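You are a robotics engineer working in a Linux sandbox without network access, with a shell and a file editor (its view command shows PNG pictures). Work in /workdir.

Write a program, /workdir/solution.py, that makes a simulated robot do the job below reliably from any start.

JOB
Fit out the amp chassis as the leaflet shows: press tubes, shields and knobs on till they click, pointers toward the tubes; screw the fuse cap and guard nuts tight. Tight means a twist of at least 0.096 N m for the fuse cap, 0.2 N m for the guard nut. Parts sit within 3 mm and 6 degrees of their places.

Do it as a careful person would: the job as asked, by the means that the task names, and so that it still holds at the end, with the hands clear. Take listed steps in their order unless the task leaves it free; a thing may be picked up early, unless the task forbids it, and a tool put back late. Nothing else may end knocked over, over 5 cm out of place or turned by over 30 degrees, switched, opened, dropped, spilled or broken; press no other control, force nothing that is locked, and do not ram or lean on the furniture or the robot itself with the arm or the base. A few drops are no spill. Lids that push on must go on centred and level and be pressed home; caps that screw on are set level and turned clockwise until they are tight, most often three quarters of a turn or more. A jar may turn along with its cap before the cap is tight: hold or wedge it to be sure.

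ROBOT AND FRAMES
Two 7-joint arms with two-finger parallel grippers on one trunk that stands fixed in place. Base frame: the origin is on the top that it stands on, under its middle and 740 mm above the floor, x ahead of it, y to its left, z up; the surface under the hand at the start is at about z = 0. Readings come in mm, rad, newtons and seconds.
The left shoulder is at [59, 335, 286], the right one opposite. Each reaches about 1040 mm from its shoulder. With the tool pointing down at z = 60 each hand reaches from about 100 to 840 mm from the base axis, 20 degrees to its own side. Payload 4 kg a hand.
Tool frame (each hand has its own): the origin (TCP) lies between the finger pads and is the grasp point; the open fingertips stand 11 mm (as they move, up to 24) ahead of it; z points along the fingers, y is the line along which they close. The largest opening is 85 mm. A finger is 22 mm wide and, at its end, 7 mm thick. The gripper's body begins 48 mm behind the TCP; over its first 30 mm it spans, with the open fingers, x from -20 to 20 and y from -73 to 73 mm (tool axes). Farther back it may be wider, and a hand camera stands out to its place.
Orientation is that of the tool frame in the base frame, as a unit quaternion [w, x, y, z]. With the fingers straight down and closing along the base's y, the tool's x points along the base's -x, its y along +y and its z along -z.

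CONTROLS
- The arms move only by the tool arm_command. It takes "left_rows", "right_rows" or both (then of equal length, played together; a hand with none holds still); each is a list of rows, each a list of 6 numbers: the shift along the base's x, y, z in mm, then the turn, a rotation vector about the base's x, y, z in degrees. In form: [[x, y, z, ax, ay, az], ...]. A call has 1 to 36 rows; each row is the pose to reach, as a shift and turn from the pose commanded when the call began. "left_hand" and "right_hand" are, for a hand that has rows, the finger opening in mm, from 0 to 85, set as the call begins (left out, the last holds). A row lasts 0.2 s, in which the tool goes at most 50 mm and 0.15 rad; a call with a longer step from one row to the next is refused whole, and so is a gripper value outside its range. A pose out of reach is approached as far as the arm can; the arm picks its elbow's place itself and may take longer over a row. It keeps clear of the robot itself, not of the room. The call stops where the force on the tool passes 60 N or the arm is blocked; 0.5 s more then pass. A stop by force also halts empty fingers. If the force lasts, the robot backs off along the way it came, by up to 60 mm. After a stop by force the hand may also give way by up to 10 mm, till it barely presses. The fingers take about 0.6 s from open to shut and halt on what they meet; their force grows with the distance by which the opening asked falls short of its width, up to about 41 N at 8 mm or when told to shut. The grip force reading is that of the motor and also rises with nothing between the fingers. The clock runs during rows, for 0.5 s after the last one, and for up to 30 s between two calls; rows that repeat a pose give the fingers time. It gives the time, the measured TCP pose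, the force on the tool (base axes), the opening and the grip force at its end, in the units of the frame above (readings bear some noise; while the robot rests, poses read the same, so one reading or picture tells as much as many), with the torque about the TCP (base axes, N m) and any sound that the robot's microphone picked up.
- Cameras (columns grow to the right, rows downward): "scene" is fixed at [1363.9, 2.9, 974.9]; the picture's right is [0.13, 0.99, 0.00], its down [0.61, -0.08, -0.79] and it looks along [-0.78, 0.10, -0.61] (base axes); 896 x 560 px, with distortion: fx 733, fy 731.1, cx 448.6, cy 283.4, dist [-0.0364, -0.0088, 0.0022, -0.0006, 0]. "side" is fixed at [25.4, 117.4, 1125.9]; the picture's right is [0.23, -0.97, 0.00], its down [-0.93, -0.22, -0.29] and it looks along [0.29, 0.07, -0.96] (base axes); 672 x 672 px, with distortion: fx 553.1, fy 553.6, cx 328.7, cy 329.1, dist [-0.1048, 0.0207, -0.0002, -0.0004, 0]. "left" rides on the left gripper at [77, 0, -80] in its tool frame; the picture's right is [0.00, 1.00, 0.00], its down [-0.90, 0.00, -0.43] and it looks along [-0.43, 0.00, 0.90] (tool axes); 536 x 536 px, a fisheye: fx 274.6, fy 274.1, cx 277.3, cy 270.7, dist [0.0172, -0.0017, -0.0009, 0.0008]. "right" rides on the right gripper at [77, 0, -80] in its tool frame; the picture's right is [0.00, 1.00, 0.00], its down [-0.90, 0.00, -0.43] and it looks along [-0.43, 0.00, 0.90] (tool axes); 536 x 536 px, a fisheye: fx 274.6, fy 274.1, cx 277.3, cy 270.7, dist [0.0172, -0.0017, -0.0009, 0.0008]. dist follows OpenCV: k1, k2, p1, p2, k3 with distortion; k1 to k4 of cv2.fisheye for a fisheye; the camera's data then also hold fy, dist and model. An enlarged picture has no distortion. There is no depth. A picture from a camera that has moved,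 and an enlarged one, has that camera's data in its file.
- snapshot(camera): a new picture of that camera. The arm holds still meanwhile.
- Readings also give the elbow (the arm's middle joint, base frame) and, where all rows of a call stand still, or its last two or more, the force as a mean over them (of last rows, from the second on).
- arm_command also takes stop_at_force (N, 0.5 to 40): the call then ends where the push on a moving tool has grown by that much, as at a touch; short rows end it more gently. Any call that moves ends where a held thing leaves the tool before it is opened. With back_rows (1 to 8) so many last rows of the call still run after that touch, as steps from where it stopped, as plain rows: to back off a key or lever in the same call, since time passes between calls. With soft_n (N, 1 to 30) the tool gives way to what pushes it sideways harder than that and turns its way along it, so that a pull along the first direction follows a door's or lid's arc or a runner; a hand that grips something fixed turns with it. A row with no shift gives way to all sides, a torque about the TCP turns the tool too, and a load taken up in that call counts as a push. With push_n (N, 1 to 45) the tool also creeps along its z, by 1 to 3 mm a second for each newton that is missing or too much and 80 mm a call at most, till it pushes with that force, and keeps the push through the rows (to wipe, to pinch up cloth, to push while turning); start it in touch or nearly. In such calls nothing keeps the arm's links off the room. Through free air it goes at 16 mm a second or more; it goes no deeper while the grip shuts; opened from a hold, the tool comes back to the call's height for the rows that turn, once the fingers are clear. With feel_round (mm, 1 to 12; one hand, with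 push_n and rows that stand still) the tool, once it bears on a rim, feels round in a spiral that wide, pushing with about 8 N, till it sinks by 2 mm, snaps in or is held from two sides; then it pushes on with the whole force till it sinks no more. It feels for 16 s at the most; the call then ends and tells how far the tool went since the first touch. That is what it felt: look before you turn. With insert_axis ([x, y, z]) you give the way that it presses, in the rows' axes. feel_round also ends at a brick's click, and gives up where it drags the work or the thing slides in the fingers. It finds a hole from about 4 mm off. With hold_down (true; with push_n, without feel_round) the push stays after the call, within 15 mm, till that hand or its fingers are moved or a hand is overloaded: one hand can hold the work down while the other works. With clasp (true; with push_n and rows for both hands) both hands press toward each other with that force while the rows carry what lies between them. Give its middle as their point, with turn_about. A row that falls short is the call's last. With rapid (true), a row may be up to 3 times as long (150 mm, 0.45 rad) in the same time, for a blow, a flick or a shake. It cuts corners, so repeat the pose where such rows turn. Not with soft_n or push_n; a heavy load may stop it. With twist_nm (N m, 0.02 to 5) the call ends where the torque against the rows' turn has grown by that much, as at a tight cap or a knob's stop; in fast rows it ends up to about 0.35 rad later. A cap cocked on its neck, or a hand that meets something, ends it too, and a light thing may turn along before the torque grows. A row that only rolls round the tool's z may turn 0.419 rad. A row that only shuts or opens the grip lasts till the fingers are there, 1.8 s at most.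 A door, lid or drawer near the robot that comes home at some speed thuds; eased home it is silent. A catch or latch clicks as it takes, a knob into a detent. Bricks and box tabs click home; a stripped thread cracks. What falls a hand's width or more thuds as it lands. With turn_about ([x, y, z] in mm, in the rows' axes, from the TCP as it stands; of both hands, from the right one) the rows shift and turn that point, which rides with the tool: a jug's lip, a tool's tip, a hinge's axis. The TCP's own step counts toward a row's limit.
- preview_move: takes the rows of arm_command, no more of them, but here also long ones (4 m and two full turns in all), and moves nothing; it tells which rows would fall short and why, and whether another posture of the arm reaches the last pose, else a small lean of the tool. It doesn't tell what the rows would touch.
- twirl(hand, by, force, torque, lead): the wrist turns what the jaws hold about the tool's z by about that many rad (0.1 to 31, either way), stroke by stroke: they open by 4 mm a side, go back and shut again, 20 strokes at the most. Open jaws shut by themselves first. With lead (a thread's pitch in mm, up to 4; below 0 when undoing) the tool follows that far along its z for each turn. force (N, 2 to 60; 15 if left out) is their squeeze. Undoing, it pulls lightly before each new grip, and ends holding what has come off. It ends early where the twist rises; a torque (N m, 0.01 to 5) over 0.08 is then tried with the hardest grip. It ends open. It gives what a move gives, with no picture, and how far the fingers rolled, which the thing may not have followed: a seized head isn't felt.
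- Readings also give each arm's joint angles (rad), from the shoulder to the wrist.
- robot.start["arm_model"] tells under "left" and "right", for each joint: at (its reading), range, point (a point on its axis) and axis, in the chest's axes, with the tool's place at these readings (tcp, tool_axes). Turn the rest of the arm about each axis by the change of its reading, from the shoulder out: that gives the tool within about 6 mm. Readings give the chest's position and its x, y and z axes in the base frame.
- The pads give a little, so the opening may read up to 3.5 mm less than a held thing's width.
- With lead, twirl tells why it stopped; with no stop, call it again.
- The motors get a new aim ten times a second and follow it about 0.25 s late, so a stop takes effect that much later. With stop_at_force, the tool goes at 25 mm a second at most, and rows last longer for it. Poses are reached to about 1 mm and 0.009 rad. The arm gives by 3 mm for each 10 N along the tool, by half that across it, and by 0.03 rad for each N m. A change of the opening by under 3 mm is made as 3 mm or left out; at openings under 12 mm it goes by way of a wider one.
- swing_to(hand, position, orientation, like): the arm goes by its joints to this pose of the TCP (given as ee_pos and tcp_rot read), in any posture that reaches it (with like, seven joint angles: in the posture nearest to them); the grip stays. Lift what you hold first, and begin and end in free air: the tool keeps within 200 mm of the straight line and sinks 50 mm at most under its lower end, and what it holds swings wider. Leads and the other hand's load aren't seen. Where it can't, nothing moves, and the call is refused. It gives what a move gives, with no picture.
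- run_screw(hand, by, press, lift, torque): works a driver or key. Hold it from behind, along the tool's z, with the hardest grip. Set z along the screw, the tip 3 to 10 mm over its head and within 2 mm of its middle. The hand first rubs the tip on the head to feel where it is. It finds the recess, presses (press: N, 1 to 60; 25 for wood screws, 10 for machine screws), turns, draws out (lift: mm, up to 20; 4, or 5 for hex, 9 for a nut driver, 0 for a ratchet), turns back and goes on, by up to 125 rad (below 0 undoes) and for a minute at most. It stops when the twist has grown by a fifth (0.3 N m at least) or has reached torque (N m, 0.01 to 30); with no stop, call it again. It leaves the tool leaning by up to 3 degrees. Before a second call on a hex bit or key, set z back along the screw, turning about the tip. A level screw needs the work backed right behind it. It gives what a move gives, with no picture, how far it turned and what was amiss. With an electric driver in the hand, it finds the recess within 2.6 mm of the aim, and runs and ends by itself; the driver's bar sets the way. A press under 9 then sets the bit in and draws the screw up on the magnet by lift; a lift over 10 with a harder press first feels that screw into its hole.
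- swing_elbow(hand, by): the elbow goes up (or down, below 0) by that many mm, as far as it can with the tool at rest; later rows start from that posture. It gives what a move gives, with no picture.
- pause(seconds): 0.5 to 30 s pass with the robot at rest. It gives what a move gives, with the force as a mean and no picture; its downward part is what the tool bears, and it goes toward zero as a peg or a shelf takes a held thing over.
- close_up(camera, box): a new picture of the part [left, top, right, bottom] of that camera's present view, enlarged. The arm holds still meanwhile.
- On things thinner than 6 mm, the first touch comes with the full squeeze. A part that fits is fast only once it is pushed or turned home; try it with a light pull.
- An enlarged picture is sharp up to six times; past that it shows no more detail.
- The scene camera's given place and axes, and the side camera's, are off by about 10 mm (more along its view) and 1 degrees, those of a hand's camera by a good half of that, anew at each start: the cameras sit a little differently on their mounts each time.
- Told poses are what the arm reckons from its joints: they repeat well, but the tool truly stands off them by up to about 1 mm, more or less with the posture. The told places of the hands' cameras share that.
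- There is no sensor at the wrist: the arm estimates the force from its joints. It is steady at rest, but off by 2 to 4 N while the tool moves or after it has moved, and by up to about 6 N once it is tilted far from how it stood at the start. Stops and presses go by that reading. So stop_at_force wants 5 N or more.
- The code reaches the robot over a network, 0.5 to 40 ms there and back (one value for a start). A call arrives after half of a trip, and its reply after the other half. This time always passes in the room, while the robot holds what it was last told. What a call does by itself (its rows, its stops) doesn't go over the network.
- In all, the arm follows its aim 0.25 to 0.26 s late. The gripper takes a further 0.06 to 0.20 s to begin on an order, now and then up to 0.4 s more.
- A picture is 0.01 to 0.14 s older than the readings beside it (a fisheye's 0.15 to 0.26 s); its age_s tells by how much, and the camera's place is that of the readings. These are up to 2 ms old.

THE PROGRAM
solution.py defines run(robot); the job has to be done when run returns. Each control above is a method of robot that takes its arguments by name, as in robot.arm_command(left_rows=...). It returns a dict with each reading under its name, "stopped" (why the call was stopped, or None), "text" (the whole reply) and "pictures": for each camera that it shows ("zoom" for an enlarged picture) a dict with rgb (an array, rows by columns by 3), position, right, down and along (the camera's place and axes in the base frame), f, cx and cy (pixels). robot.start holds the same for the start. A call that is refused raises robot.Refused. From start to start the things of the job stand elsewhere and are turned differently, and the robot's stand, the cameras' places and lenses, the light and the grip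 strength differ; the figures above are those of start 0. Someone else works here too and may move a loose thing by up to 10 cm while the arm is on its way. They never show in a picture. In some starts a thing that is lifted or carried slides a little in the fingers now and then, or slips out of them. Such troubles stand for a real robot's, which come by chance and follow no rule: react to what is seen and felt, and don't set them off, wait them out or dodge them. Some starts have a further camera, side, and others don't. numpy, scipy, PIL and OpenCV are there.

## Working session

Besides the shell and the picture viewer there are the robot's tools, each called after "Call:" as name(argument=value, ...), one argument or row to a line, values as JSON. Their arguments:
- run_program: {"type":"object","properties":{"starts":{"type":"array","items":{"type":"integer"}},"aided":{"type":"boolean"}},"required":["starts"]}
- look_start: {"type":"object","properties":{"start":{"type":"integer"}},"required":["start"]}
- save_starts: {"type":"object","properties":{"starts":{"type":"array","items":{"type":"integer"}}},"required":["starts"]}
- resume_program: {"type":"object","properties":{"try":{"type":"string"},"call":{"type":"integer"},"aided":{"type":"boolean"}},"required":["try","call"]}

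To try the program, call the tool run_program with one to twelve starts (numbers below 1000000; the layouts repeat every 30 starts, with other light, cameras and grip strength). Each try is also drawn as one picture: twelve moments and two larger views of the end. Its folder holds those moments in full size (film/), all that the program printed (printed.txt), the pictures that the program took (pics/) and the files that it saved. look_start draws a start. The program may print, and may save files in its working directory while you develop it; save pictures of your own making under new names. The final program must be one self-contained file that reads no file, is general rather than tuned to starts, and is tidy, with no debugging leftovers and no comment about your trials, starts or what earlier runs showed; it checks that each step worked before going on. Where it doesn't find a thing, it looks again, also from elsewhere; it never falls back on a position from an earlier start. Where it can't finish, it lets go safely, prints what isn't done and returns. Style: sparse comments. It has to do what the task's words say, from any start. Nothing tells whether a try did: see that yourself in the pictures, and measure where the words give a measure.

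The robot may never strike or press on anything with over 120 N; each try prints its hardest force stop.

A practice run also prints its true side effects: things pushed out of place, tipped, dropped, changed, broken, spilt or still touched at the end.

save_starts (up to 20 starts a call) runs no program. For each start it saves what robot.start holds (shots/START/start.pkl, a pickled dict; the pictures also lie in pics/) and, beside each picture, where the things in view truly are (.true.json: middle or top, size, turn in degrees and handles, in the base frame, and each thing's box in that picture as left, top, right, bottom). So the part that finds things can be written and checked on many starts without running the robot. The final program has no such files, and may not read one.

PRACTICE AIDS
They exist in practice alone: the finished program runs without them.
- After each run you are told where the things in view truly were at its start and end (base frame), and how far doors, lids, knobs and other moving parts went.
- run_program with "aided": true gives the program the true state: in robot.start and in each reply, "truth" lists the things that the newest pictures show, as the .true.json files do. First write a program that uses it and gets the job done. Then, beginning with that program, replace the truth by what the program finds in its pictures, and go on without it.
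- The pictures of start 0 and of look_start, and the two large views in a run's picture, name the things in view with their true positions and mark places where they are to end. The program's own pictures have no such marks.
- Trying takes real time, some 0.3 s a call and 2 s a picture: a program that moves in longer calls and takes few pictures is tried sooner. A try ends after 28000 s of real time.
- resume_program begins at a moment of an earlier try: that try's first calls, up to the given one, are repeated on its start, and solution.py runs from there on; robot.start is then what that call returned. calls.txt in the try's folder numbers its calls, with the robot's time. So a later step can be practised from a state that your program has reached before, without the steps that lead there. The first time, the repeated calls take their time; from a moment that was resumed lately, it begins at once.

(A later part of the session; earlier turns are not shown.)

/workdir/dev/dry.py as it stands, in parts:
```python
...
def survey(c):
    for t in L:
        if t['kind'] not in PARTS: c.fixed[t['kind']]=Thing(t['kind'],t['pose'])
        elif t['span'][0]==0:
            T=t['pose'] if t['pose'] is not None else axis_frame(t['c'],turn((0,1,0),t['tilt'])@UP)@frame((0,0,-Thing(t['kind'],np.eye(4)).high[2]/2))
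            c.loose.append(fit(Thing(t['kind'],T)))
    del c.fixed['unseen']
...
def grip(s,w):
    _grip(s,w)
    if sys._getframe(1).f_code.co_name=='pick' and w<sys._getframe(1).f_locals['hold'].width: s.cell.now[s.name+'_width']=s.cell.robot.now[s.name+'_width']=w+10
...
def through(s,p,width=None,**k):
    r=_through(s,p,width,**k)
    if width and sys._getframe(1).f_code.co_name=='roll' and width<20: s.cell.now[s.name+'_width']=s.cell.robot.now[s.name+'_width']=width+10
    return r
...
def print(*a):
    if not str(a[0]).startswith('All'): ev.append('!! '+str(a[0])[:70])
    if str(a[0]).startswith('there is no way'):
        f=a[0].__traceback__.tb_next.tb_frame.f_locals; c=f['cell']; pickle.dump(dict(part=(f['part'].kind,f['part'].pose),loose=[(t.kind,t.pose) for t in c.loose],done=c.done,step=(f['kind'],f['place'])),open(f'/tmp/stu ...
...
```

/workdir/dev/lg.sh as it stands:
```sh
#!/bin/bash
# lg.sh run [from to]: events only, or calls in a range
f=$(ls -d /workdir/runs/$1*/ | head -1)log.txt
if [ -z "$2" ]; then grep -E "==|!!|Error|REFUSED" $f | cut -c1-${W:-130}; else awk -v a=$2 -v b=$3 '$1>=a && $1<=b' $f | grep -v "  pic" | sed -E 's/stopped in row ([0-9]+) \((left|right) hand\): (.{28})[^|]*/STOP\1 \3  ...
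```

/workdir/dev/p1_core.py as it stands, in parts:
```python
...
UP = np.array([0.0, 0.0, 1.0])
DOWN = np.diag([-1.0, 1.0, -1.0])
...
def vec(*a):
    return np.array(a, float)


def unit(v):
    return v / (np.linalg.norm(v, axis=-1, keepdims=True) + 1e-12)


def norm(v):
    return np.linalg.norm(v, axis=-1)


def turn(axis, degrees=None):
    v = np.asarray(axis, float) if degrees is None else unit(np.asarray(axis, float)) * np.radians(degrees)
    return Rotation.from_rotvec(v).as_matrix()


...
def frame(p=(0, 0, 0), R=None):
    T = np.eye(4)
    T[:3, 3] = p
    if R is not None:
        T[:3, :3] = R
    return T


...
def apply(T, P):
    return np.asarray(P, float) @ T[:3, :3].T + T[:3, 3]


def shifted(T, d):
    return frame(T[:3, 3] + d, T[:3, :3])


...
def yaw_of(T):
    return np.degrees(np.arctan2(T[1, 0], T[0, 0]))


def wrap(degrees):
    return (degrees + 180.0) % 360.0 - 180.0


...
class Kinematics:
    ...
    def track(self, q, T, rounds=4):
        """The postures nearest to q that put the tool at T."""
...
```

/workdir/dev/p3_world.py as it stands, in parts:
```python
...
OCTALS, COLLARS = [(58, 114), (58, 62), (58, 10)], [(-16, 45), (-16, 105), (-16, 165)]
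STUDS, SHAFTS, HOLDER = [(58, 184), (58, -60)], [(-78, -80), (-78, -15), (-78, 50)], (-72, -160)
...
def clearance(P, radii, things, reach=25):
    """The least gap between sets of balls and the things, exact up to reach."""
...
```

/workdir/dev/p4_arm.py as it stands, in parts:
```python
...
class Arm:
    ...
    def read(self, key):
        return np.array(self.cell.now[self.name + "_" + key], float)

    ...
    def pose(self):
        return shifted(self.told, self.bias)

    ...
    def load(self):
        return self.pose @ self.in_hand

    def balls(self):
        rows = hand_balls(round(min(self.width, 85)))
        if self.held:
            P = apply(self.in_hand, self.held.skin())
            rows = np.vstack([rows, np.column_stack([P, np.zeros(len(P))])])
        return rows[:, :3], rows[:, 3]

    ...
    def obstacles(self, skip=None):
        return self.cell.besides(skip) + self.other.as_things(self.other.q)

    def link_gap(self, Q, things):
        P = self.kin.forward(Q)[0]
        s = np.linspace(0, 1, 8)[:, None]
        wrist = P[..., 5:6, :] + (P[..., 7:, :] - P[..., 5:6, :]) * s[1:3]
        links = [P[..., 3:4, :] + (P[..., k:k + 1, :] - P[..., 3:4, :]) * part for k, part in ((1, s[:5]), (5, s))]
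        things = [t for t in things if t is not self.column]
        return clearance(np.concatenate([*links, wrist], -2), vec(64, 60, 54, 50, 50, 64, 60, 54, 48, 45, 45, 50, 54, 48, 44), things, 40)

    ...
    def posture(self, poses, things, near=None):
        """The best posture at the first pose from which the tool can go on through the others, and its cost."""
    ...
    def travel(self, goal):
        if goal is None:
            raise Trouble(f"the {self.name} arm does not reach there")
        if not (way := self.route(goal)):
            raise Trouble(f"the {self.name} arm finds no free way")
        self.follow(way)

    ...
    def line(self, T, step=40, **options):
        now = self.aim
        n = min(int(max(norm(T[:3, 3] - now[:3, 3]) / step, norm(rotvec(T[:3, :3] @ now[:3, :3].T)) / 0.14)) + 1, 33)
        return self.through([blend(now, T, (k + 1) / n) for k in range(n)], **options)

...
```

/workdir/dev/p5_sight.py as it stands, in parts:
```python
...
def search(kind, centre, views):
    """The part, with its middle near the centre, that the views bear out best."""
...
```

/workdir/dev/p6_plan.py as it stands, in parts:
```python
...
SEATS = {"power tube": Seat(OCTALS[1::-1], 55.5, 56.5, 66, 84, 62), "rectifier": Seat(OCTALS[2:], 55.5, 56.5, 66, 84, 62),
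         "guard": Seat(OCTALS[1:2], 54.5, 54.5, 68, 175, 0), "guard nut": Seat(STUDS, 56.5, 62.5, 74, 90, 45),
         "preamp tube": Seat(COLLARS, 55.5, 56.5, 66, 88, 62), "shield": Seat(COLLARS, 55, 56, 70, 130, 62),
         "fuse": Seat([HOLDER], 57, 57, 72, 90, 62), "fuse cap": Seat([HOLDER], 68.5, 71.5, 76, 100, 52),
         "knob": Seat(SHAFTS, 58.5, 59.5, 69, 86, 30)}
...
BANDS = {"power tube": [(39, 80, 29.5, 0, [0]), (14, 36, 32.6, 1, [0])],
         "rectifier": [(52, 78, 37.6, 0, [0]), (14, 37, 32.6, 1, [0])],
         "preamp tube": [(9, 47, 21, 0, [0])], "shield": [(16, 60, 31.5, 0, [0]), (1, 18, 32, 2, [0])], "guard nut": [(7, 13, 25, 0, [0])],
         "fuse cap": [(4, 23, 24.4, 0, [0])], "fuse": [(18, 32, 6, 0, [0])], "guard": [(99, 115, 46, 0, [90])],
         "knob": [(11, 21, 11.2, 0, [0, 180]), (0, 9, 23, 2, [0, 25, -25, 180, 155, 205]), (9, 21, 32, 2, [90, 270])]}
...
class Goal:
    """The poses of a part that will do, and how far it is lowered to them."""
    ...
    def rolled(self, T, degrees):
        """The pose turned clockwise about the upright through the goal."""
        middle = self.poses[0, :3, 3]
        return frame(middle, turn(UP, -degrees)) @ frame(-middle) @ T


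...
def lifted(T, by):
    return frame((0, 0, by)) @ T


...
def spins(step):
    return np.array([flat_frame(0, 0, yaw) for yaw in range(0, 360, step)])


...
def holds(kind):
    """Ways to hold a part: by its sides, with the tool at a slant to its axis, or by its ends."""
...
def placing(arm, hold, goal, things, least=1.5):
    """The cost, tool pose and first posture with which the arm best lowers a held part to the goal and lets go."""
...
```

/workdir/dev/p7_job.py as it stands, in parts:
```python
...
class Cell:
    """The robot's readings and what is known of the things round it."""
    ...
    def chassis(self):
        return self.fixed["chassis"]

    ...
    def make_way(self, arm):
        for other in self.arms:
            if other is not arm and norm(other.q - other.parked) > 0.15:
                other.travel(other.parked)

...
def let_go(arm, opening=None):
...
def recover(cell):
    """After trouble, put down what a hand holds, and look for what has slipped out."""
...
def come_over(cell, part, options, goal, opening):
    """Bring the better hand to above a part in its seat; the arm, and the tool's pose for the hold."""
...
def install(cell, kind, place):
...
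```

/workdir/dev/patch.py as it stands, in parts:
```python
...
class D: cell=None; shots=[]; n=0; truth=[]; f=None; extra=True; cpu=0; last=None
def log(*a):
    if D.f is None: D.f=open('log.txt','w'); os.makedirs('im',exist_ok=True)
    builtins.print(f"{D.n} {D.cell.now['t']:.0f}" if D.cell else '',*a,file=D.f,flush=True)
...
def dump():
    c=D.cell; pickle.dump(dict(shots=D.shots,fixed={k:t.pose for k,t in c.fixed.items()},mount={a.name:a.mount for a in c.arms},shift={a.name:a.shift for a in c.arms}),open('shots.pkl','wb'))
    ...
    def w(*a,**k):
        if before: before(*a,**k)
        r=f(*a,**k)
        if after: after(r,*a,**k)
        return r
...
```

```bash
cd /workdir
cat > dev/slide.py <<'E'
import re,sys,glob,numpy as np
for d in sorted(glob.glob(f'/workdir/runs/{sys.argv[1]}*')):
    prev=None; kind=''; n=0; out=[]
    for l in open(d+'/log.txt'):
        if '== closer' in l: kind=l.split('closer ')[1].split(' [')[0]
        if '== pick' in l: prev=None; n+=1; hold=' '.join(l.split()[5:7]); t0=None
        m=re.search(r' w([\d.]+) .*\| .*err\[(.*?)\] dt(\S+)',l)
        if m and 'press' not in l:
            e=np.array(m.group(2).split(),float); dt=float(m.group(3)); t0=t0 or int(l.split()[1])
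            if prev is not None and (abs(np.linalg.norm(e)-prev[0])>1.8 or abs(abs(dt)-prev[1])>3): out.append(f"  {l.split()[0]} {kind} {hold} {' '.join(l.split()[2:6])[:24]} w{m.group(1)} err{e} dt{dt} +{int(l.split()[1])-t0}s")
            prev=np.linalg.norm(e),abs(dt)
        if 'slipped' in l: out.append(f"  {l.strip()} {hold} +{int(l.split()[1])-(t0 or 0)}s")
    print(d[-12:],n,'picks'); print('\n'.join(out[:12]))
E
python3 dev/slide.py 017
```

```text
s/017_start1 20 picks

/017_start10 9 picks
  135 power tube slant60 w29.5 swing l insert bring w28.4 err[-3.6  1.5 -2.4] dt0.4 +6s
  411 guard nut slant0 w25 swing r insert bring w12.5 err[  0.3 -28.7 133. ] dt-157.8 +3s
  411 819 !! the guard nut slipped out of the fingers slant0 w25 +3s
  432 guard nut slant15 w25 swing r insert bring w24.9 err[-0.9 -0.1 -4.4] dt-177.6 +3s
s/017_start2 32 picks
  145 power tube slant52 w29.5 swing l insert bring w28.9 err[1.7 2.6 1.8] dt-6.8 +10s
  188 rectifier slant60 w37.6 swing l insert bring w36.5 err[-0.1  0.6  0.3] dt-0.9 +5s
  784 preamp tube slant60 w21 swing r insert bring w20.7 err[3.3 0.2 1.3] dt-1.4 +12s
  830 preamp tube slant180 w59.0 swing l put_down bring w58.7 err[-0.9  1.9  0.6] dt-1.0 +5s
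  895 preamp tube slant60 w21 swing l insert bring w20.7 err[ 3.7  0.8 -0.6] dt-0.3 +9s
s/017_start3 21 picks
  143 power tube slant60 w32.6 arm_c l install insert w32.9 err[ 0.4 -1.9  0.4] dt-2.1 +24s
s/017_start4 29 picks

s/017_start5 25 picks
  133 power tube slant38 w29.5 swing l insert bring w28.4 err[ 3.   3.6 -2. ] dt-0.8 +12s
  197 guard slant0 w46 arm_c r insert sink w46.5 err[0.2 0.9 4.2] dt0.2 +15s
  554 preamp tube slant60 w21 swing l insert bring w20.8 err[ 1.9  4.3 -1.7] dt0.2 +7s
  712 shield slant60 w31.5 swing l insert bring w31.4 err[ 2.4  4.1 -1.6] dt0.2 +6s
  822 1770 !! the knob slipped out of the fingers slant0 w11.2 +2s
s/017_start6 21 picks
  371 guard nut slant0 w25 arm_c r insert sink w24.8 err[ 0.1 -0.7 -1.6] dt0.3 +9s
  590 1286 !! the preamp tube slipped out of the fingers slant180 w59.0 +0s
s/017_start7 7 picks

s/017_start8 32 picks
  113 power tube slant60 w32.6 swing l insert bring w32.8 err[ 2.5  3.3 -2.7] dt-2.0 +6s
  141 power tube slant60 w32.6 swing l insert bring w32.8 err[-1.9  1.8 -1.3] dt0.3 +3s
  144 power tube slant60 w32.6 swing l insert bring w32.8 err[ 2.4  3.4 -4.4] dt-0.8 +9s
  717 1522 !! the preamp tube slipped out of the fingers slant180 w59.0 +0s
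  763 preamp tube slant60 w21 swing l insert bring w20.7 err[ 2.   1.7 -0.9] dt-1.4 +4s
  832 shield slant135 w31.5 swing l put_down bring w31.6 err[ 1.2  2.7 -1.7] dt0.9 +5s
  834 shield slant135 w31.5 swing l put_down bring w31.6 err[ 0.9 -0.9  0.1] dt-0.0 +20s
  855 shield slant60 w31.5 swing l insert bring w31.2 err[ 1.1 -3.3 -1. ] dt0.2 +6s
s/017_start9 6 picks
```

```bash
cd /workdir; ls runs/014_start0; cut -c1-170 runs/014_start0/printed.txt | head -70; cat dev/scr.py
```

```text
calls.txt
film
film.png
log.txt
pics
printed.txt
solution.py
import sys,re,glob
for f in sorted(glob.glob(f'/workdir/runs/{sys.argv[1]}*/log.txt')):
    L=open(f).read().split('\n')
    for i,l in enumerate(L):
        if '== screw' not in l: continue
        out=[]; prev=None; first=None
        for m in L[i+1:]:
            if '==' in m or '!!' in m: break
            g=re.search(r'(screw roll|screw grip).*Mz(-?[\d.]+) w([\d.]+).*\[(.*)\] *$',m)
            if not g: continue
            if g[1]=='screw roll': prev=g
            elif prev: out.append(f"{float(prev[2])*100:.0f}/{float(g[2])*100:.0f}"); last=g[4]; first=first or g[4]; out[-1]+='*'*(len(out)>1 and last==before); before=last
        print(f.split('/')[-2][4:],l.split()[0],l.split()[-1],len(out),first and first[1:3],first and last[1:3],' '.join(out[:3]),'..',' '.join(out[-9:]),m[-22:] if '!!' in m else '')
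```

```bash
cd /workdir; cat dev/e12.py | head -80; cut -c1-200 runs/014_start0/log.txt | tail -60; python3 dev/scr.py 017 | cut -c1-200
```

```text
def run(robot):
    b=Exp(robot); h='right'; ch=vec(324.5,70)
    which=which_of(robot,(0,30,60))
    def carry(name,src,zg,w,dst,zs,yaw,yaw2,hi=230):
        b.log('=====',name)
        b.to(h,(*src,hi),yaw,w=w); b.to(h,(*src,zg),yaw,hold=1); b.go(h,w=0,hold=4); b.st(h,'grip'); b.to(h,(*src,hi),yaw)
        b.to(h,(*dst,hi),yaw2); b.to(h,(*dst,zs),yaw2,hold=1); b.st(h,'above')
        b.rel(h,(0,0,-40),step=2,stop_at_force=6); b.st(h,'touch')
    def yaw(name,dst): return [t['yaw'] for t in b.now['truth'] if t['name']==name and norm(vec(*t['centre'][:2])-dst)<40]
    def curve(name,dst,n,step,w=0):
        b.go(h,w=w,hold=4); o=[]
        for i in range(n):
            b.call('arm_command',right_rows=[[0,0,0,0,0,-step]]); o.append(f"{wrap(yaw_of(b.tool(h))-180):.0f}:{yaw(name,dst)[0]:.0f}:{b.now['right_ft_torque'][2]:.2f}"+''.join(l for l in b.now['text'].split('\n') if 'heard' in l))
        b.log('curve',*o)
    b.swing(h,frame((330,-250,260),turn(UP,-90)@DOWN))
    if which==0:
        carry('guard',(334,-336),130,70,ch+(59,62),130+45+26,-1,-91+1,280); b.go(h,w=70,hold=3); b.rel(h,(0,0,110)); dst=ch+(58.5,184)
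        b.to(h,(*dst,280),-90,w=35)
        for y in (-90,-105,-120,-130,-140):
            b.to(h,(*dst,280),y); b.to(h,(*dst,190),y); b.rel(h,(0,0,-70),step=4,stop_at_force=6)
            if not b.now['stopped']: b.rel(h,(0,0,-50),step=2,stop_at_force=6)
            b.st(h,'probe'); b.rel(h,(0,0,100))
        return
    name,src,zg,dst,zs,tq=('fuse cap',(381,-233),38,ch+(-71,-160),116,.07) if which==1 else ('guard nut',(494,-211),33,ch+(59,184),105,.07)
    if which==1:
        carry('fuse',(395,-205),54,25,ch+(-71,-160),54+66+6,-90,-90); b.go(h,w=25,hold=3); b.rel(h,(0,0,70))
    carry(name,src,zg,40,dst,zs,-90,-45 if which==1 else -90,260)
    for i in range(6):
        r=b.call('twirl',hand=h,by=15,force=12,torque=tq,lead=1); b.st(h,'twirl'); b.log(yaw(name,dst))
        if 'rose' in r['text']: break
    p=b.tool(h)[:3,3]+b.bias[h]; p[2]=(103 if which==1 else 85)
    b.to(h,p,-70); curve(name,dst,14,1.5); b.go(h,w=35,hold=3)
    for t in (.12,.2,.3,.5,.8):
        b.to(h,p,-70); b.go(h,w=0,hold=4); b.call('arm_command',right_rows=[[0,0,0,0,0,-1.5*i] for i in range(1,25)],twist_nm=t); b.st(h,f'twist{t}'); b.log(yaw(name,dst)); b.go(h,w=35,hold=3)
    for t in (.2,.35,.6,1.2):
        b.to(h,p,-70); b.call('twirl',hand=h,by=1,force=30,torque=t,lead=1); b.st(h,f'twirl{t}'); b.log(yaw(name,dst))
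    b.rel(h,(0,0,70))
swing None [ 0.  -0.3 -0.3] [ 0.05 -0.    0.06  0.   -0.   -0.    0.01] dq 1.04 dt 3.8 real 3.3
===== guard
grip [ 333.2 -335.7  129.1] -1 F [0.6, 0.4, -0.1] Mz 0.1 w 46.4 12 
above [382.3 131.8 200.2] -90 F [0.5, 0.3, -2.7] Mz 0.02 w 46.4 20 
touch [382.5 132.7 175.6] -90 F [0.6, 0.5, -0.6] Mz 0.04 w 46.4 24 ["stopped in row 15 (right hand): the force on the tool changed by as much as was asked; the commanded pose now lies on the row's lin
probe [382.9 253.6  85.1] -90 F [1.2, 0.4, 1.8] Mz 0.06 w 34.9 41 ["stopped in row 21 (right hand): the force on the tool changed by as much as was asked; the commanded pose now lies on the row's line
probe [383.4 253.7  85.4] -105 F [0.7, 0.2, 1.4] Mz 0.07 w 34.9 53 ["stopped in row 21 (right hand): the force on the tool changed by as much as was asked; the commanded pose now lies on the row's lin
probe [383.7 253.5  85.1] -120 F [0.5, 0.3, 1.7] Mz 0.03 w 34.9 67 ["stopped in row 21 (right hand): the force on the tool changed by as much as was asked; the commanded pose now lies on the row's lin
probe [382.5 254.1  85. ] -130 F [0.0, 2.3, 0.9] Mz 0.02 w 34.9 79 ["stopped in row 22 (right hand): the force on the tool changed by as much as was asked; the commanded pose now lies on the row's lin
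probe [382.1 254.5 147. ] -140 F [-0.2, 1.5, 1.7] Mz 0.0 w 34.9 86 ["stopped in row 14 (right hand): the force on the tool changed by as much as was asked; the commanded pose now lies on the row's lin
start1 218 nut 40 69 63 2/-5 9/5 4/3 .. 6/-5 4/7 2/-5 -7/-6 9/-2 -1/-11 17/1 27/-4* 24/-1 
start1 366 nut 42 69 63 2/1 -3/-4 0/3 .. 3/4 -5/-3 14/-3 33/8 24/5 34/7* 20/1 26/2* 27/1 
start1 883 cap 7 83 80 9/5 3/7 0/-7 .. 9/5 3/7 0/-7 9/12 7/5 36/8 40/-2* 
start10 227 nut 49 69 63 -7/-6 -13/-7 -14/-15 .. -1/-16* 7/-10 16/-3* 1/-5 21/0* -8/-19 12/-5* 12/-11 13/-14* 
start10 439 nut 1 64 64 -6/-7 .. -6/-7 nut does not get tight
start2 260 nut 37 69 63 -6/5 -10/-8 2/-7 .. 2/9 3/6 6/0 5/8 3/-7 1/-1 1/1 29/-3 27/4 
start2 397 nut 54 69 63 -2/0 -6/-6 5/5 .. 21/4 20/2* 14/-9 17/1* 23/7* 11/-1 10/-3* 23/6* 24/7 nut does not get tight
start2 577 nut 1 63 63 -9/-11 .. -9/-11 nut does not get tight
start2 602 nut 1 63 63 -28/-26 .. -28/-26 nut does not get tight
start2 618 nut 1 63 63 -4/-5 .. -4/-5 nut does not get tight
start2 633 nut 1 63 63 -18/-24 .. -18/-24 nut does not get tight
start2 648 nut 16 63 63 3/-12 -8/-24* 10/-12 .. 5/-13* 15/-9* -4/-19 11/-8* 15/-10* -2/-17 15/-4* 5/-21* 25/0* 
start3 233 nut 38 69 64 -1/-6 -5/-3 -1/1 .. -4/-8 -1/1 0/3 -15/-12 -9/-8 -2/-5 -1/3 33/4 20/-6 
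start3 375 nut 40 69 63 -7/-2 -2/0 -7/-4 .. 0/-2 -5/-3 1/3 -2/-4 6/-5 4/-9 21/3 26/-5* 25/-3 
start4 227 nut 50 69 63 14/15 -5/-1 10/10 .. 17/-1 11/-9* 33/13 3/-8* 28/7* 6/-9 9/-4* 35/11* 6/-18 
start4 406 nut 40 69 63 -2/-2 -3/-1 3/4 .. -1/-2 -9/-7 -1/-4 3/0 13/5 28/-8 18/5* 40/2 29/1* 
start4 853 cap 10 83 80 -7/4 -7/-23 -1/-9 .. -7/-23 -1/-9 -13/-12 -9/-13 -22/-17 9/-14 9/-9* 16/-13* 23/-5* 
start5 224 nut 38 69 63 -7/0 -7/-9 -4/-4 .. -11/-13 -9/-9 7/4 -7/-5 -24/-23 -1/-1 -2/-11 11/-14 42/-1 
start5 366 nut 38 69 63 -12/-13 -9/-8 -9/-13 .. 4/1 -5/-4 14/3 13/15 11/7 11/9 20/6 45/15 28/0 
start5 777 cap 8 83 80 8/4 6/0 1/3 .. 8/4 6/0 1/3 21/16 18/10 7/12 40/9 41/11* 
start6 226 nut 40 69 63 -10/-16 3/-26 -25/-33 .. -24/-21 -15/-4 -11/-16 -8/-7 9/-4 21/2 -7/-17 1/-21* 4/-19 
start6 375 nut 38 69 63 -11/-28 -9/3 -11/-11 .. -6/-8 -22/-19 -9/-11 1/1 -18/-21 -16/-17 -4/-9 -1/-28 23/-1 
start6 962 cap 14 83 80 6/5 13/18 2/4 .. 11/19 28/17 22/11* 10/-6* 24/5* 23/9* 31/7* 32/16* 22/6* cap does not get tight
start7 259 nut 37 69 63 18/8 5/10 11/18 .. 16/6 10/14 14/9 12/17 12/9 20/10 10/12 47/9 29/6 
start7 398 nut 54 69 63 21/18 21/17 18/19 .. 28/11* 33/13 37/17* 35/17* 47/27 32/10* 26/12 34/4* 30/10* nut does not get tight
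start8 242 nut 38 69 63 0/-4 3/1 20/5 .. 1/7 8/3 2/8 5/7 -5/-4 17/11 3/1 40/15 26/3 
start8 383 nut 52 69 63 5/11 12/7 24/24 .. 30/14* 29/9 25/16* 20/2 16/0* 18/2* 16/3 44/18* 25/2 
start9 223 nut 44 69 63 -2/-4 -6/-12 -2/-8 .. 1/-15 36/10 2/-13 8/-8 12/-5* 10/-7 -3/-16* 12/-12 22/-8 
start9 384 nut 54 69 63 0/1 -19/-19 -15/-14 .. 7/-3* -9/-18 2/-7* -11/-17 -9/-17* -14/-28 21/5 8/-15* 4/-11 nut does not get tight
```

```bash
cd /workdir; for s in 30 60; do cut -c1-330 runs/014_start$s/log.txt | sed 's/\["stopped.\{20\}\(.\{40\}\).*/STOP \1/' | tail -32 | tr '\n' '|' | sed 's/|\[/ [/g' | tr '|' '\n'; done; W=220 dev/lg.sh 017_start2 565 582
```

```text
swing None [-0.5  0.4 -0.3] [ 0.09 -0.    0.1   0.01 -0.01 -0.    0.01] dq 0.98 dt 3.7 real 3.0
===== fuse
grip [ 394.6 -204.7   54. ] -90 F [-1.0, -0.2, 1.8] Mz 0.04 w 6.4 8 
above [253.  -90.5 125.5] -90 F [-0.5, 0.0, 3.6] Mz 0.16 w 6.0 13 
touch [253.7 -90.4  99.9] -90 F [-1.4, -2.2, 3.3] Mz 0.19 w 6.0 17 STOP nd): the force on the tool changed by as
===== fuse cap
grip [ 380.9 -233.8   38.1] -90 F [-3.6, -0.1, 3.2] Mz 0.06 w 24.4 26 
above [253.3 -90.4 116.3] -45 F [-0.4, -0.7, 1.9] Mz 0.01 w 24.4 31 
touch [253.7 -90.5 104.7] -45 F [-1.1, -0.1, 0.2] Mz -0.06 w 24.4 33 STOP d): the force on the tool changed by as 
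twirl [253.7 -89.8 100.1] 175 F [-0.3, -0.5, 1.5] Mz 0.01 w 37.3 95 ['fingers rolled: 14.992', 'strokes: 6'] [167.0]
twirl [253.8 -89.9  97.7] 156 F [-0.3, 1.2, 2.3] Mz 0.01 w 36.1 135 ['fingers rolled: 6.51', 'strokes: 5', 'stopped: the twist at the wrist rose to the torque asked for'] [145.0]
curve -71:143:0.06 -73:142:0.13 -74:140:0.13 -75:139:0.20 -77:138:0.06 -79:136:0.07 -80:135:0.05 -82:133:0.15 -83:132:0.18 -84:130:0.12 -86:130:0.36 -87:130:0.39 -89:130:0.32 -90:130:0.36
twist0.12 [253.9 -89.7 102.5] -70 F [-1.8, -0.9, 0.9] Mz -0.12 w 24.4 156 ['stopped in row 2 (right hand): the torque grew by the amount asked; the commanded pose is now the measured one'] [130.0]
twist0.2 [253.6 -89.6 102.9] -71 F [-2.7, -0.7, 0.2] Mz -0.18 w 24.4 162 ['stopped in row 3 (right hand): the torque grew by the amount asked; the commanded pose is now the measured one'] [130.0]
twist0.3 [253.6 -89.5 102.9] -71 F [-2.4, -1.2, 0.3] Mz -0.09 w 24.4 167 ['stopped in row 3 (right hand): the torque grew by the amount asked; the commanded pose is now the measured one'] [131.0]
twist0.5 [253.5 -89.4 102.9] -73 F [-2.1, 0.3, 1.4] Mz -0.01 w 24.4 172 ['stopped in row 3 (right hand): the torque grew by the amount asked; the commanded pose is now the measured one'] [130.0]
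twist0.8 [253.8 -89.7 103. ] -105 F [0.8, -0.4, 1.2] Mz 0.35 w 23.9 185  [130.0]
twirl0.2 [253.7 -89.7 103.4] -74 F [-1.5, -2.1, 1.8] Mz 0.03 w 36.1 200 ['fingers rolled: 0.017', 'strokes: 2', 'stopped: the twist at the wrist rose to the torque asked for'] [132.0]
twirl0.35 [253.6 -90.  103.5] -81 F [-1.4, 0.2, 0.7] Mz -0.09 w 36.1 213 ['fingers rolled: 0.14', 'strokes: 2', 'stopped: the twist at the wrist rose to the torque asked for'] [133.0]
twirl0.6 [253.6 -89.9 102.2] -127 F [-0.4, -3.1, 2.1] Mz -0.05 w 36.1 221 ['fingers rolled: 0.995', 'strokes: 1'] [130.0]
twirl1.2 [254.1 -89.7 103.5] -127 F [-3.3, -1.8, 0.7] Mz 0.01 w 36.1 230 ['fingers rolled: 0.995', 'strokes: 1'] [130.0]
swing None [ 0.1 -0.1 -0.6] [ 0.11 -0.    0.11  0.   -0.   -0.    0.  ] dq 1.07 dt 3.9 real 3.4
===== guard nut
grip [ 493.8 -211.3   33.1] -90 F [0.0, 0.5, 1.2] Mz -0.04 w 24.8 9 
above [383.  253.9 105.4] -90 F [-1.6, 2.0, 0.2] Mz 0.0 w 24.8 16 
touch [383.5 253.7  87.7] -90 F [-2.0, 1.9, 1.1] Mz 0.06 w 24.8 18 STOP nd): the force on the tool changed by as
twirl [383.3 253.8  85.6] 130 F [-1.3, 2.7, -2.7] Mz -0.06 w 36.3 88 ['fingers rolled: 14.992', 'strokes: 6'] [-26.0]
twirl [382.9 254.1  82.1] 70 F [-1.4, 1.4, -0.9] Mz -0.09 w 37.3 148 ['fingers rolled: 13.614', 'strokes: 5'] [-85.0]
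twirl [382.9 254.3  80.6] 166 F [-2.2, 0.7, -0.1] Mz -0.11 w 36.3 202 ['fingers rolled: 8.744', 'strokes: 5', 'stopped: the twist at the wrist rose to the torque asked for'] [131.0]
curve -71:130:0.06 -73:128:0.13 -74:127:0.07 -75:126:0.17 -77:124:0.17 -78:123:0.17 -80:121:0.25 -81:120:0.23 -83:118:0.20 -84:118:0.11 -86:118:0.06 -87:118:0.13 -89:118:0.21 -90:118:0.23
twist0.12 [383.8 253.7  84.4] -70 F [0.1, 0.9, -1.9] Mz -0.24 w 24.8 224 ['stopped in row 2 (right hand): the torque grew by the amount asked; the commanded pose is now the measured one'] [119.0]
twist0.2 [383.4 254.5  85.8] -72 F [0.4, 1.7, -2.4] Mz -0.37 w 24.4 229 ['stopped in row 3 (right hand): the torque grew by the amount asked; the commanded pose is now the measured one'] [120.0]
twist0.3 [383.2 255.2  85.3] -73 F [-0.3, 1.4, -1.6] Mz -0.04 w 24.4 234 ['stopped in row 3 (right hand): the torque grew by the amount asked; the commanded pose is now the measured one'] [119.0]
twist0.5 [383.5 254.   85. ] -105 F [2.4, 2.9, 0.0] Mz 0.38 w 24.8 248  [113.0]
twist0.8 [383.7 254.6  85.3] -105 F [-1.7, 2.3, -1.9] Mz 0.33 w 24.8 260  [113.0]
twirl0.2 [383.5 254.1  85.1] -75 F [-0.9, 1.9, -1.0] Mz -0.02 w 37.5 275 ['fingers rolled: 0.035', 'strokes: 2', 'stopped: the twist at the wrist rose to the torque asked for'] [117.0]
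twirl0.35 [383.7 253.8  85.3] -101 F [-2.4, 0.7, -1.1] Mz 0.0 w 37.5 289 ['fingers rolled: 0.471', 'strokes: 2', 'stopped: the twist at the wrist rose to the torque asked for'] [113.0]
twirl0.6 [383.1 254.5  84.7] -127 F [-1.3, 0.3, -1.3] Mz -0.05 w 37.5 298 ['fingers rolled: 0.995', 'strokes: 1'] [113.0]
twirl1.2 [383.5 254.2  85.5] -127 F [-1.7, 1.4, -0.6] Mz -0.1 w 37.5 306 ['fingers rolled: 0.995', 'strokes: 1'] [113.0]
565 1168 swing r look make_way [ 459.2 -412.3 290.5] d [ 0.1 0.1 -0.2] F [ 0.6 -0.7 -0.8] Mz-0.02 w34.4 
566 1176 swing r look make_way [ 132.1 -687.4 402.6] d [-0. 0. -0.3] F [-1.2 -0.5 -0.3] Mz0.00 w34.4 
567 1181 swing l inspect look [448.9 433.4 323.7] d [-0.2 0.1 -0.4] F [ 0.1 -2. -1. ] Mz-0.06 w45.6 
568 1185 swing l inspect look [330.1 0.3 234.2] d [ 0.1 0. -0.3] F [ 0.7 -1.8 -1. ] Mz-0.10 w45.6 
569 1186 swing l inspect look [329.5 0.5 174. ] d [-0.5 0.2 -0.5] F [0.4 1.1 0.1] Mz-0.18 w45.6 
571 1194 swing l inspect look [347.1 -5.1 303.4] d [0. 0.2 0.3] F [ 0.2 -0.5 -2.5] Mz-0.20 w45.6 
572 1195 swing l inspect look [347.1 -5. 172.4] d [ 0. 0.3 -0.7] F [ 1.3 -1.2 -0.1] Mz-0.11 w45.6 
574 1200 swing l inspect look [ 515.8 -238.3 353.3] d [-0.3 -0.2 0.2] F [1.7 0.2 0.1] Mz-0.56 w45.6 
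575 1204 swing l inspect look [362.6 32.5 277.6] d [-0.1 0.9 0.3] F [ 1.8 -3.3 -1.9] Mz-0.30 w45.6 
576 1205 swing l inspect look [362.2 31.6 216.9] d [-0.5 -0. -0.4] F [ 1.1 -0.9 0.5] Mz-0.19 w45.6 
577 1205 !! the guard nut does not get tight
577 1205 == install guard nut (58, -60)
577 1205 == screw guard nut
578 1207 l come_over grip [362.3 31.6 217.3] d [-0.4 -0. 0. ] F [ 1.2 -0.9 0.3] Mz-0.20 w34.4 
579 1213 swing l screw come_over [333.3 10.3 252.9] d [ 0.1 0.1 -0.2] F [ 1.9 -0.8 -0.5] Mz-0.22 w34.4 [] 
580 1215 swing l screw come_over [332.6 10. 122.7] d [-0.6 -0.2 -0.4] F [ 0.8 -2.7 0.3] Mz-0.17 w34.4 [] 
581 1217 l install screw [333. 10.1 92.1] d [-0.2 -0.1 -0.3] F [ 0.3 -0.6 -0.2] Mz-0.37 w34.4 
582 1219 l screw roll [332.9 10.1 91.9] d [-0.3 -0.1 -0.5] F [ 1.2 -1.6 1.2] Mz-0.17 w34.4 [(63.0, 174.0)] 
```

```bash
cd /workdir; python3 - <<'E'
import pickle
S=pickle.load(open('runs/017_start1/shots.pkl','rb'))['shots']
for t in S[-1]['truth']: print(t)
E
grep -E "screw (roll|grip)" runs/017_start9/log.txt | awk '$1>=384' | tail -62 | sed -E 's/.*screw (roll|grip) //; s/ d \[[^]]*\]//; s/ +/ /g' | awk 'NR%3==2 || NR%3==0' | cut -c1-90 | paste - - | cut -c1-190
```

```text
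{'name': 'amp chassis', 'centre': [325.0, -80.0, 66.0], 'size': [420.0, 210.0, 132.0], 'yaw': -90.0, 'tilt': 0, 'foot_top_z': [0.0, 132.0]}
{'name': 'tube guard', 'centre': [384.0, -18.0, 112.0], 'size': [276.0, 46.0, 115.0], 'yaw': 90.0, 'tilt': 0, 'foot_top_z': [54.0, 169.0]}
{'name': 'fuse', 'centre': [252.0, -240.0, 70.0], 'size': [6.0, 6.0, 32.0], 'yaw': 44.0, 'tilt': 0, 'foot_top_z': [54.0, 86.0]}
{'name': 'rectifier tube', 'centre': [383.0, -70.0, 107.0], 'size': [38.0, 38.0, 103.0], 'yaw': -136.0, 'tilt': 0, 'foot_top_z': [55.0, 158.0]}
{'name': 'power tube', 'centre': [383.0, 34.0, 102.0], 'size': [33.0, 33.0, 94.0], 'yaw': 36.0, 'tilt': 0, 'foot_top_z': [55.0, 149.0]}
{'name': 'power tube', 'centre': [383.0, -18.0, 102.0], 'size': [33.0, 33.0, 94.0], 'yaw': -117.0, 'tilt': 0, 'foot_top_z': [55.0, 149.0]}
{'name': 'guard nut', 'centre': [383.0, 104.0, 63.0], 'size': [25.0, 25.0, 13.0], 'yaw': 34.0, 'tilt': 0, 'foot_top_z': [57.0, 70.0]}
{'name': 'guard nut', 'centre': [383.0, -140.0, 63.0], 'size': [25.0, 25.0, 13.0], 'yaw': 31.0, 'tilt': 0, 'foot_top_z': [57.0, 70.0]}
{'name': 'preamp tube', 'centre': [309.0, -35.0, 85.0], 'size': [21.0, 21.0, 59.0], 'yaw': -150.0, 'tilt': 0, 'foot_top_z': [55.0, 114.0]}
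{'name': 'preamp tube', 'centre': [309.0, 85.0, 85.0], 'size': [21.0, 21.0, 59.0], 'yaw': 31.0, 'tilt': 0, 'foot_top_z': [55.0, 114.0]}
{'name': 'preamp tube', 'centre': [309.0, 25.0, 85.0], 'size': [21.0, 21.0, 59.0], 'yaw': 15.0, 'tilt': 0, 'foot_top_z': [55.0, 114.0]}
{'name': 'tube shield', 'centre': [309.0, -35.0, 86.0], 'size': [32.0, 32.0, 62.0], 'yaw': -157.0, 'tilt': 0, 'foot_top_z': [54.0, 117.0]}
{'name': 'tube shield', 'centre': [309.0, 25.0, 86.0], 'size': [32.0, 32.0, 62.0], 'yaw': 165.0, 'tilt': 0, 'foot_top_z': [54.0, 117.0]}
{'name': 'tube shield', 'centre': [309.0, 85.0, 86.0], 'size': [32.0, 32.0, 62.0], 'yaw': 59.0, 'tilt': 0, 'foot_top_z': [54.0, 117.0]}
{'name': 'fuse cap', 'centre': [253.0, -240.0, 80.0], 'size': [24.0, 24.0, 23.0], 'yaw': 38.0, 'tilt': 0, 'foot_top_z': [68.0, 91.0]}
{'name': 'pointer knob', 'centre': [249.0, -160.0, 69.0], 'size': [23.0, 32.0, 21.0], 'yaw': -90.0, 'tilt': 0, 'foot_top_z': [58.0, 79.0]}
[ 382.6 -240.3 87.3] F [-0.9 -1.9 -1.6] Mz-0.09 w33.6 [(64.0, -68.0)] 	[ 382.7 -240.8 87.4] F [-0.1 -1.7 -1.9] Mz0.03 w33.6 [(64.0, -68.0)] 
[ 382.4 -240.9 87.2] F [ 0. -1.5 -0.3] Mz-0.04 w34.4 [(64.0, -129.0)] 	[ 382.8 -240.4 87.2] F [ 0. -1. -0.8] Mz0.09 w34.4 [(64.0, -129.0)] 
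[ 382.5 -240.4 87. ] F [-1.3 -2.4 -1. ] Mz0.12 w34.4 [(63.0, 172.0)] 	[ 382.4 -240.2 87. ] F [ 2.2 -2.4 -0.3] Mz-0.13 w34.4 [(63.0, 172.0)] 
[ 382.5 -240.6 86.8] F [ 1. -1.1 0.1] Mz-0.05 w34.4 [(63.0, 164.0)] 	[ 382.8 -240.2 87.3] F [-0.4 -1.2 -0.8] Mz-0.13 w34.4 [(63.0, 164.0)] 
[ 382.3 -241. 87. ] F [ 1.8 -1.7 -2.5] Mz-0.17 w34.4 [(63.0, 162.0)] 	[ 382.6 -240.5 87.1] F [-0.1 1. -1.8] Mz-0.16 w34.4 [(63.0, 162.0)] 
[ 382.6 -240.6 87.1] F [ 0.3 -0.9 -1.8] Mz-0.09 w34.4 [(63.0, 162.0)] 	[ 382.4 -240.8 87.1] F [-0.7 -2.1 0.8] Mz-0.04 w34.4 [(63.0, 162.0)] 
[ 382.5 -240.8 87. ] F [ 0.5 -2.9 -0.3] Mz-0.09 w34.4 [(63.0, 161.0)] 	[ 382.8 -240.9 86.9] F [ 1.7 -1.5 -0.9] Mz-0.12 w34.4 [(63.0, 161.0)] 
[ 382.5 -240.7 86.7] F [ 0.2 -1.3 0.1] Mz-0.02 w34.4 [(63.0, 161.0)] 	[ 382.6 -240.5 87.2] F [-0.3 -1.9 -1. ] Mz-0.16 w34.4 [(63.0, 161.0)] 
[ 382.6 -240.5 87.1] F [ 1.7 -1.5 -0.7] Mz-0.26 w34.4 [(63.0, 160.0)] 	[ 382.7 -240.5 87.2] F [ 1.4 -1.5 -1.5] Mz-0.06 w34.4 [(63.0, 160.0)] 
[ 382.5 -240.6 87.1] F [ 0.1 -1.7 -0.5] Mz-0.06 w34.4 [(63.0, 160.0)] 	[ 382.5 -240.3 87.1] F [-0.3 -1.5 -1.6] Mz-0.26 w34.4 [(63.0, 160.0)] 
[ 382.4 -240.8 86.9] F [-0.8 -0.8 -0.8] Mz-0.13 w34.4 [(63.0, 159.0)] 	[ 382.3 -241.3 86.7] F [-2.6 -1.2 -0.5] Mz0.05 w34.4 [(63.0, 159.0)] 
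[ 382.4 -240.6 87.3] F [-0.4 -1.6 -1.3] Mz-0.09 w34.4 [(63.0, 159.0)] 	[ 382.5 -240.7 86.9] F [-0.6 -0.2 -1.2] Mz-0.12 w34.4 [(63.0, 159.0)] 
[ 382.4 -240.8 86.6] F [-0.1 -1.8 -1.2] Mz-0.03 w34.4 [(63.0, 159.0)] 	[ 382.2 -241. 86.6] F [ 0.7 -2.7 -1.4] Mz-0.25 w34.4 [(63.0, 159.0)] 
[ 382.5 -240.6 86.4] F [-1.6 -3. -0.2] Mz-0.18 w33.6 [(63.0, 158.0)] 	[ 382.3 -240.3 86.7] F [ 0.5 -0.8 -0.6] Mz0.01 w33.6 [(63.0, 158.0)] 
[ 382.2 -241. 86.3] F [-0.4 -1.6 0.2] Mz-0.07 w33.6 [(63.0, 158.0)] 	[ 382.4 -241.1 87. ] F [-1.3 -2.6 -1.5] Mz-0.08 w33.6 [(63.0, 158.0)] 
[ 382.6 -240.5 86.9] F [-1.2 -2. -1. ] Mz-0.17 w33.6 [(63.0, 157.0)] 	[ 382.9 -240.7 86.9] F [ 0.4 -1.9 -1.2] Mz-0.10 w33.6 [(63.0, 157.0)] 
[ 382.3 -241. 86.6] F [ 0. 0.1 -1.3] Mz-0.17 w34.4 [(63.0, 157.0)] 	[ 382.7 -241.2 86.6] F [-0.5 0.1 -1.2] Mz-0.10 w34.4 [(63.0, 157.0)] 
[ 382.1 -241.2 86.4] F [-0.2 -1.3 -2. ] Mz-0.28 w33.6 [(63.0, 156.0)] 	[ 382.5 -240.9 86.7] F [ 0.1 0.4 -0.9] Mz-0.12 w33.6 [(63.0, 156.0)] 
[ 382.4 -241. 86.5] F [-0.3 -1.4 -1.8] Mz0.05 w33.6 [(63.0, 155.0)] 	[ 382.1 -240.6 87. ] F [ 2.1 -1. -2.7] Mz-0.21 w33.6 [(63.0, 155.0)] 
[ 382.3 -241. 86.8] F [ 0.9 -1.6 -1.1] Mz-0.15 w33.6 [(63.0, 155.0)] 	[ 382.7 -240.8 87. ] F [-0.6 -1.3 -1.3] Mz-0.17 w33.6 [(63.0, 155.0)] 
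[ 382.5 -240.9 86.7] F [ 0.5 -3.3 -1. ] Mz-0.11 w33.6 [(63.0, 154.0)] 	
```

```bash
cd /workdir; cat dev/build.py; cat > dev/x1.py <<'E'
def probe(cell):
    cell.make_way(None)
    for name,p,way,lean in (('right',(260,0,200),(-1,0,0),0),('right',(260,0,60),(-1,0,0),0),('right',(230,250,60),(-.9,.44,0),0),('left',(290,335,60),(-1,0,0),45),('right',(150,150,60),(-.6,-.8,0),25)):
        arm=cell.arms[name=='right']; cell.make_way(arm); way=unit(vec(*way))
        for yaw in (0,90,180,270):
            R=turn(np.cross(-UP,way),lean)@turn(UP,yaw)@DOWN; T=frame(vec(*p)+UP*220,R)
            try:
                arm.travel(arm.posture([T],arm.obstacles())[0])
            except Trouble as e: log('skip',name,p,yaw,e); continue
            rows=[[0,0,-220,0,0,0]]+[[*(way*6*k-220*UP).tolist(),0,0,0] for k in range(1,36)]
            r=cell.robot.preview_move(**{name+'_rows':rows}); txt=r['text'][:330].replace('\n',' ')
            q=arm.q; out=[]
            for s in (.25,.5,.75,1): q=arm.kin.track(q,shifted(T,-220*s*UP))[0]
            B,rad=arm.balls(); own=[cell.fixed['trunk'],*[a.column for a in cell.arms]]
            for k in range(36):
                P=shifted(T,way*6*k-220*UP); q=arm.kin.track(q,P)[0]
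                out.append((k+1,int(clearance(apply(P,B)[None],rad,own,60)[0]),int(arm.link_gap(q[None],own)[0])))
            log('PROBE',name,p,yaw,txt,'\n   MINE',[o for o in out if 0<min(o[1:])<40][::2])
def screw(cell, part, home):
    seat, width = SEATS[part.kind], BANDS[part.kind][0][2]
    goal = Goal(home.pose @ spins(6), 35, screwed=True)
    arm, tool = come_over(cell, part, [hold for hold in holds(part.kind) if hold.slant == 0], goal, width + 9)
    yaw=lambda:[(t['centre'][2],t['yaw']) for t in D.truth if t['name']=='guard nut' and norm(np.array(t['centre'])-arm.pose[:3,3])<40][0]
    def roll(a,b,z,w,step,**k):
        arm.through([goal.rolled(lifted(tool,z-tool[2,3]),by) for by in np.linspace(a,b,int(np.ceil(abs(b-a)/step))+1)[1:]],w,**k); return arm.read('ft_torque')[2]
    arm.line(lifted(tool,5),step=4,stop_at_force=9); log('X tool',tool[:3,3],yaw())
    at=0; z=tool[2,3]+5; y0=yaw()[1]; tot=0
    try: roll(0,-30,z,34,20); step=20
    except Trouble: step=8; roll(0,-30,z,34,8)
    for k in range(45):
        m=roll(-30,30,z,15,step); y=yaw()[1]; d=(y0-y+20)%360-20; y0=y; tot+=d
        z=max(z-1/6,87); roll(30,-30,z,34,step); log('X run',k,tot,yaw(),f'{m:.2f}',step)
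        if d<20 and k>20: break
    def trial(tag,z,w,step,n=3,**k):
        nonlocal at
        roll(-30,20,87,34,8); roll(20,-25,87,0,8); roll(-25,-30,z,34,8); o=[yaw()[1]]
        for _ in range(n):
            if step>=2: m=roll(-30,30,z,w,step,**k)
            else: roll(-30,0,z,w,step,**k); m=roll(0,30,z,None,step,**k)
            at=wrap(yaw_of(tool)-yaw_of(arm.aim)); y=yaw()[1]; w_=arm.width; arm.grip(34); m0=arm.read('ft_torque')[2]; y2=yaw()[1]; roll(at+1e-3,-30,z,None,8); o.append(f'{y:.0f}/{y2:.0f} M{m-m0:.2f} @{at:.0f} w{w_}')
        log('X',tag,z,w,step,k,*o)
    trial('A',87,15,8); trial('B',87,0,8); trial('C',87,0,2); trial('D',85.7,0,8); trial('E',85.7,0,2); trial('F',85.7,0,1); trial('G',88.5,0,8)
    for t in (.2,.3,.4,.5,.7): trial('T',85.7,0,2,2,twist_nm=t)
    let_go(arm,34)
def run(robot):
    cell=Cell(robot)
    try:
        cell.survey()
        for step in (('guard',OCTALS[1]),('guard nut',STUDS[1])):
            for _ in range(3):
                try:
                    if step not in cell.done: recover(cell); install(cell,*step)
                except Trouble as e: print(e)
        if D.cell.chassis.pose[1,3]>0 or 1: probe(cell)
    except Exception: log(traceback.format_exc())
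    dump()
E
python3 dev/build.py net2.pkl 8 dev dev/x1.py
```

```text
# build.py net q [dev|final] [extra patch files]
import sys,pickle,lzma,base64,io,textwrap; sys.path.insert(0,'/workdir/dev')
from nn import *
def quant(w,q):
    step=np.float32(w.std()/q*(.25 if w.size<3000 else 1)); step=max(step,np.float32(abs(w).max()/127)); return np.clip(np.round(w/step),-127,127),step
net,q,mode=sys.argv[1],float(sys.argv[2]),sys.argv[3]; P=pickle.load(open(net,'rb')); b=io.BytesIO()
for i in range(0,len(P),2):
    k,step=quant(P[i],q); b.write(np.r_[step,P[i+1]].astype('<f4').tobytes()); b.write(np.round(base(i,k)).astype('i1').tobytes())
blob=base64.b85encode(lzma.compress(b.getvalue(),filters=[dict(id=lzma.FILTER_LZMA2,preset=9,lc=0,lp=0,pb=0)])).decode()
src='"""Fit out the amp chassis: tubes, guard and nuts, shields, fuse and cap, knobs."""\n\n'+''.join(open(f'/workdir/dev/{p}.py').read() for p in('p1_core','p2_cam','p3_world','p5_sight','p4_arm','p6_plan','p7_job'))
src+='\n\n# The network\'s weights, packed.\nWEIGHTS = """\n'+'\n'.join(blob[i:i+128] for i in range(0,len(blob),128))+'\n"""\n'
if mode!='final':
    for f in ['patch.py']+sys.argv[4:]: src+='\n'+open('/workdir/dev/'+f).read()
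open('/workdir/solution.py','w').write(src); print(len(blob),len(src))
Traceback (most recent call last):
  File "/workdir/dev/build.py", line 13, in <module>
    for f in ['patch.py']+sys.argv[4:]: src+='\n'+open('/workdir/dev/'+f).read()
                                                  ~~~~^^^^^^^^^^^^^^^^^^^
FileNotFoundError: [Errno 2] No such file or directory: '/workdir/dev/dev/x1.py'
```

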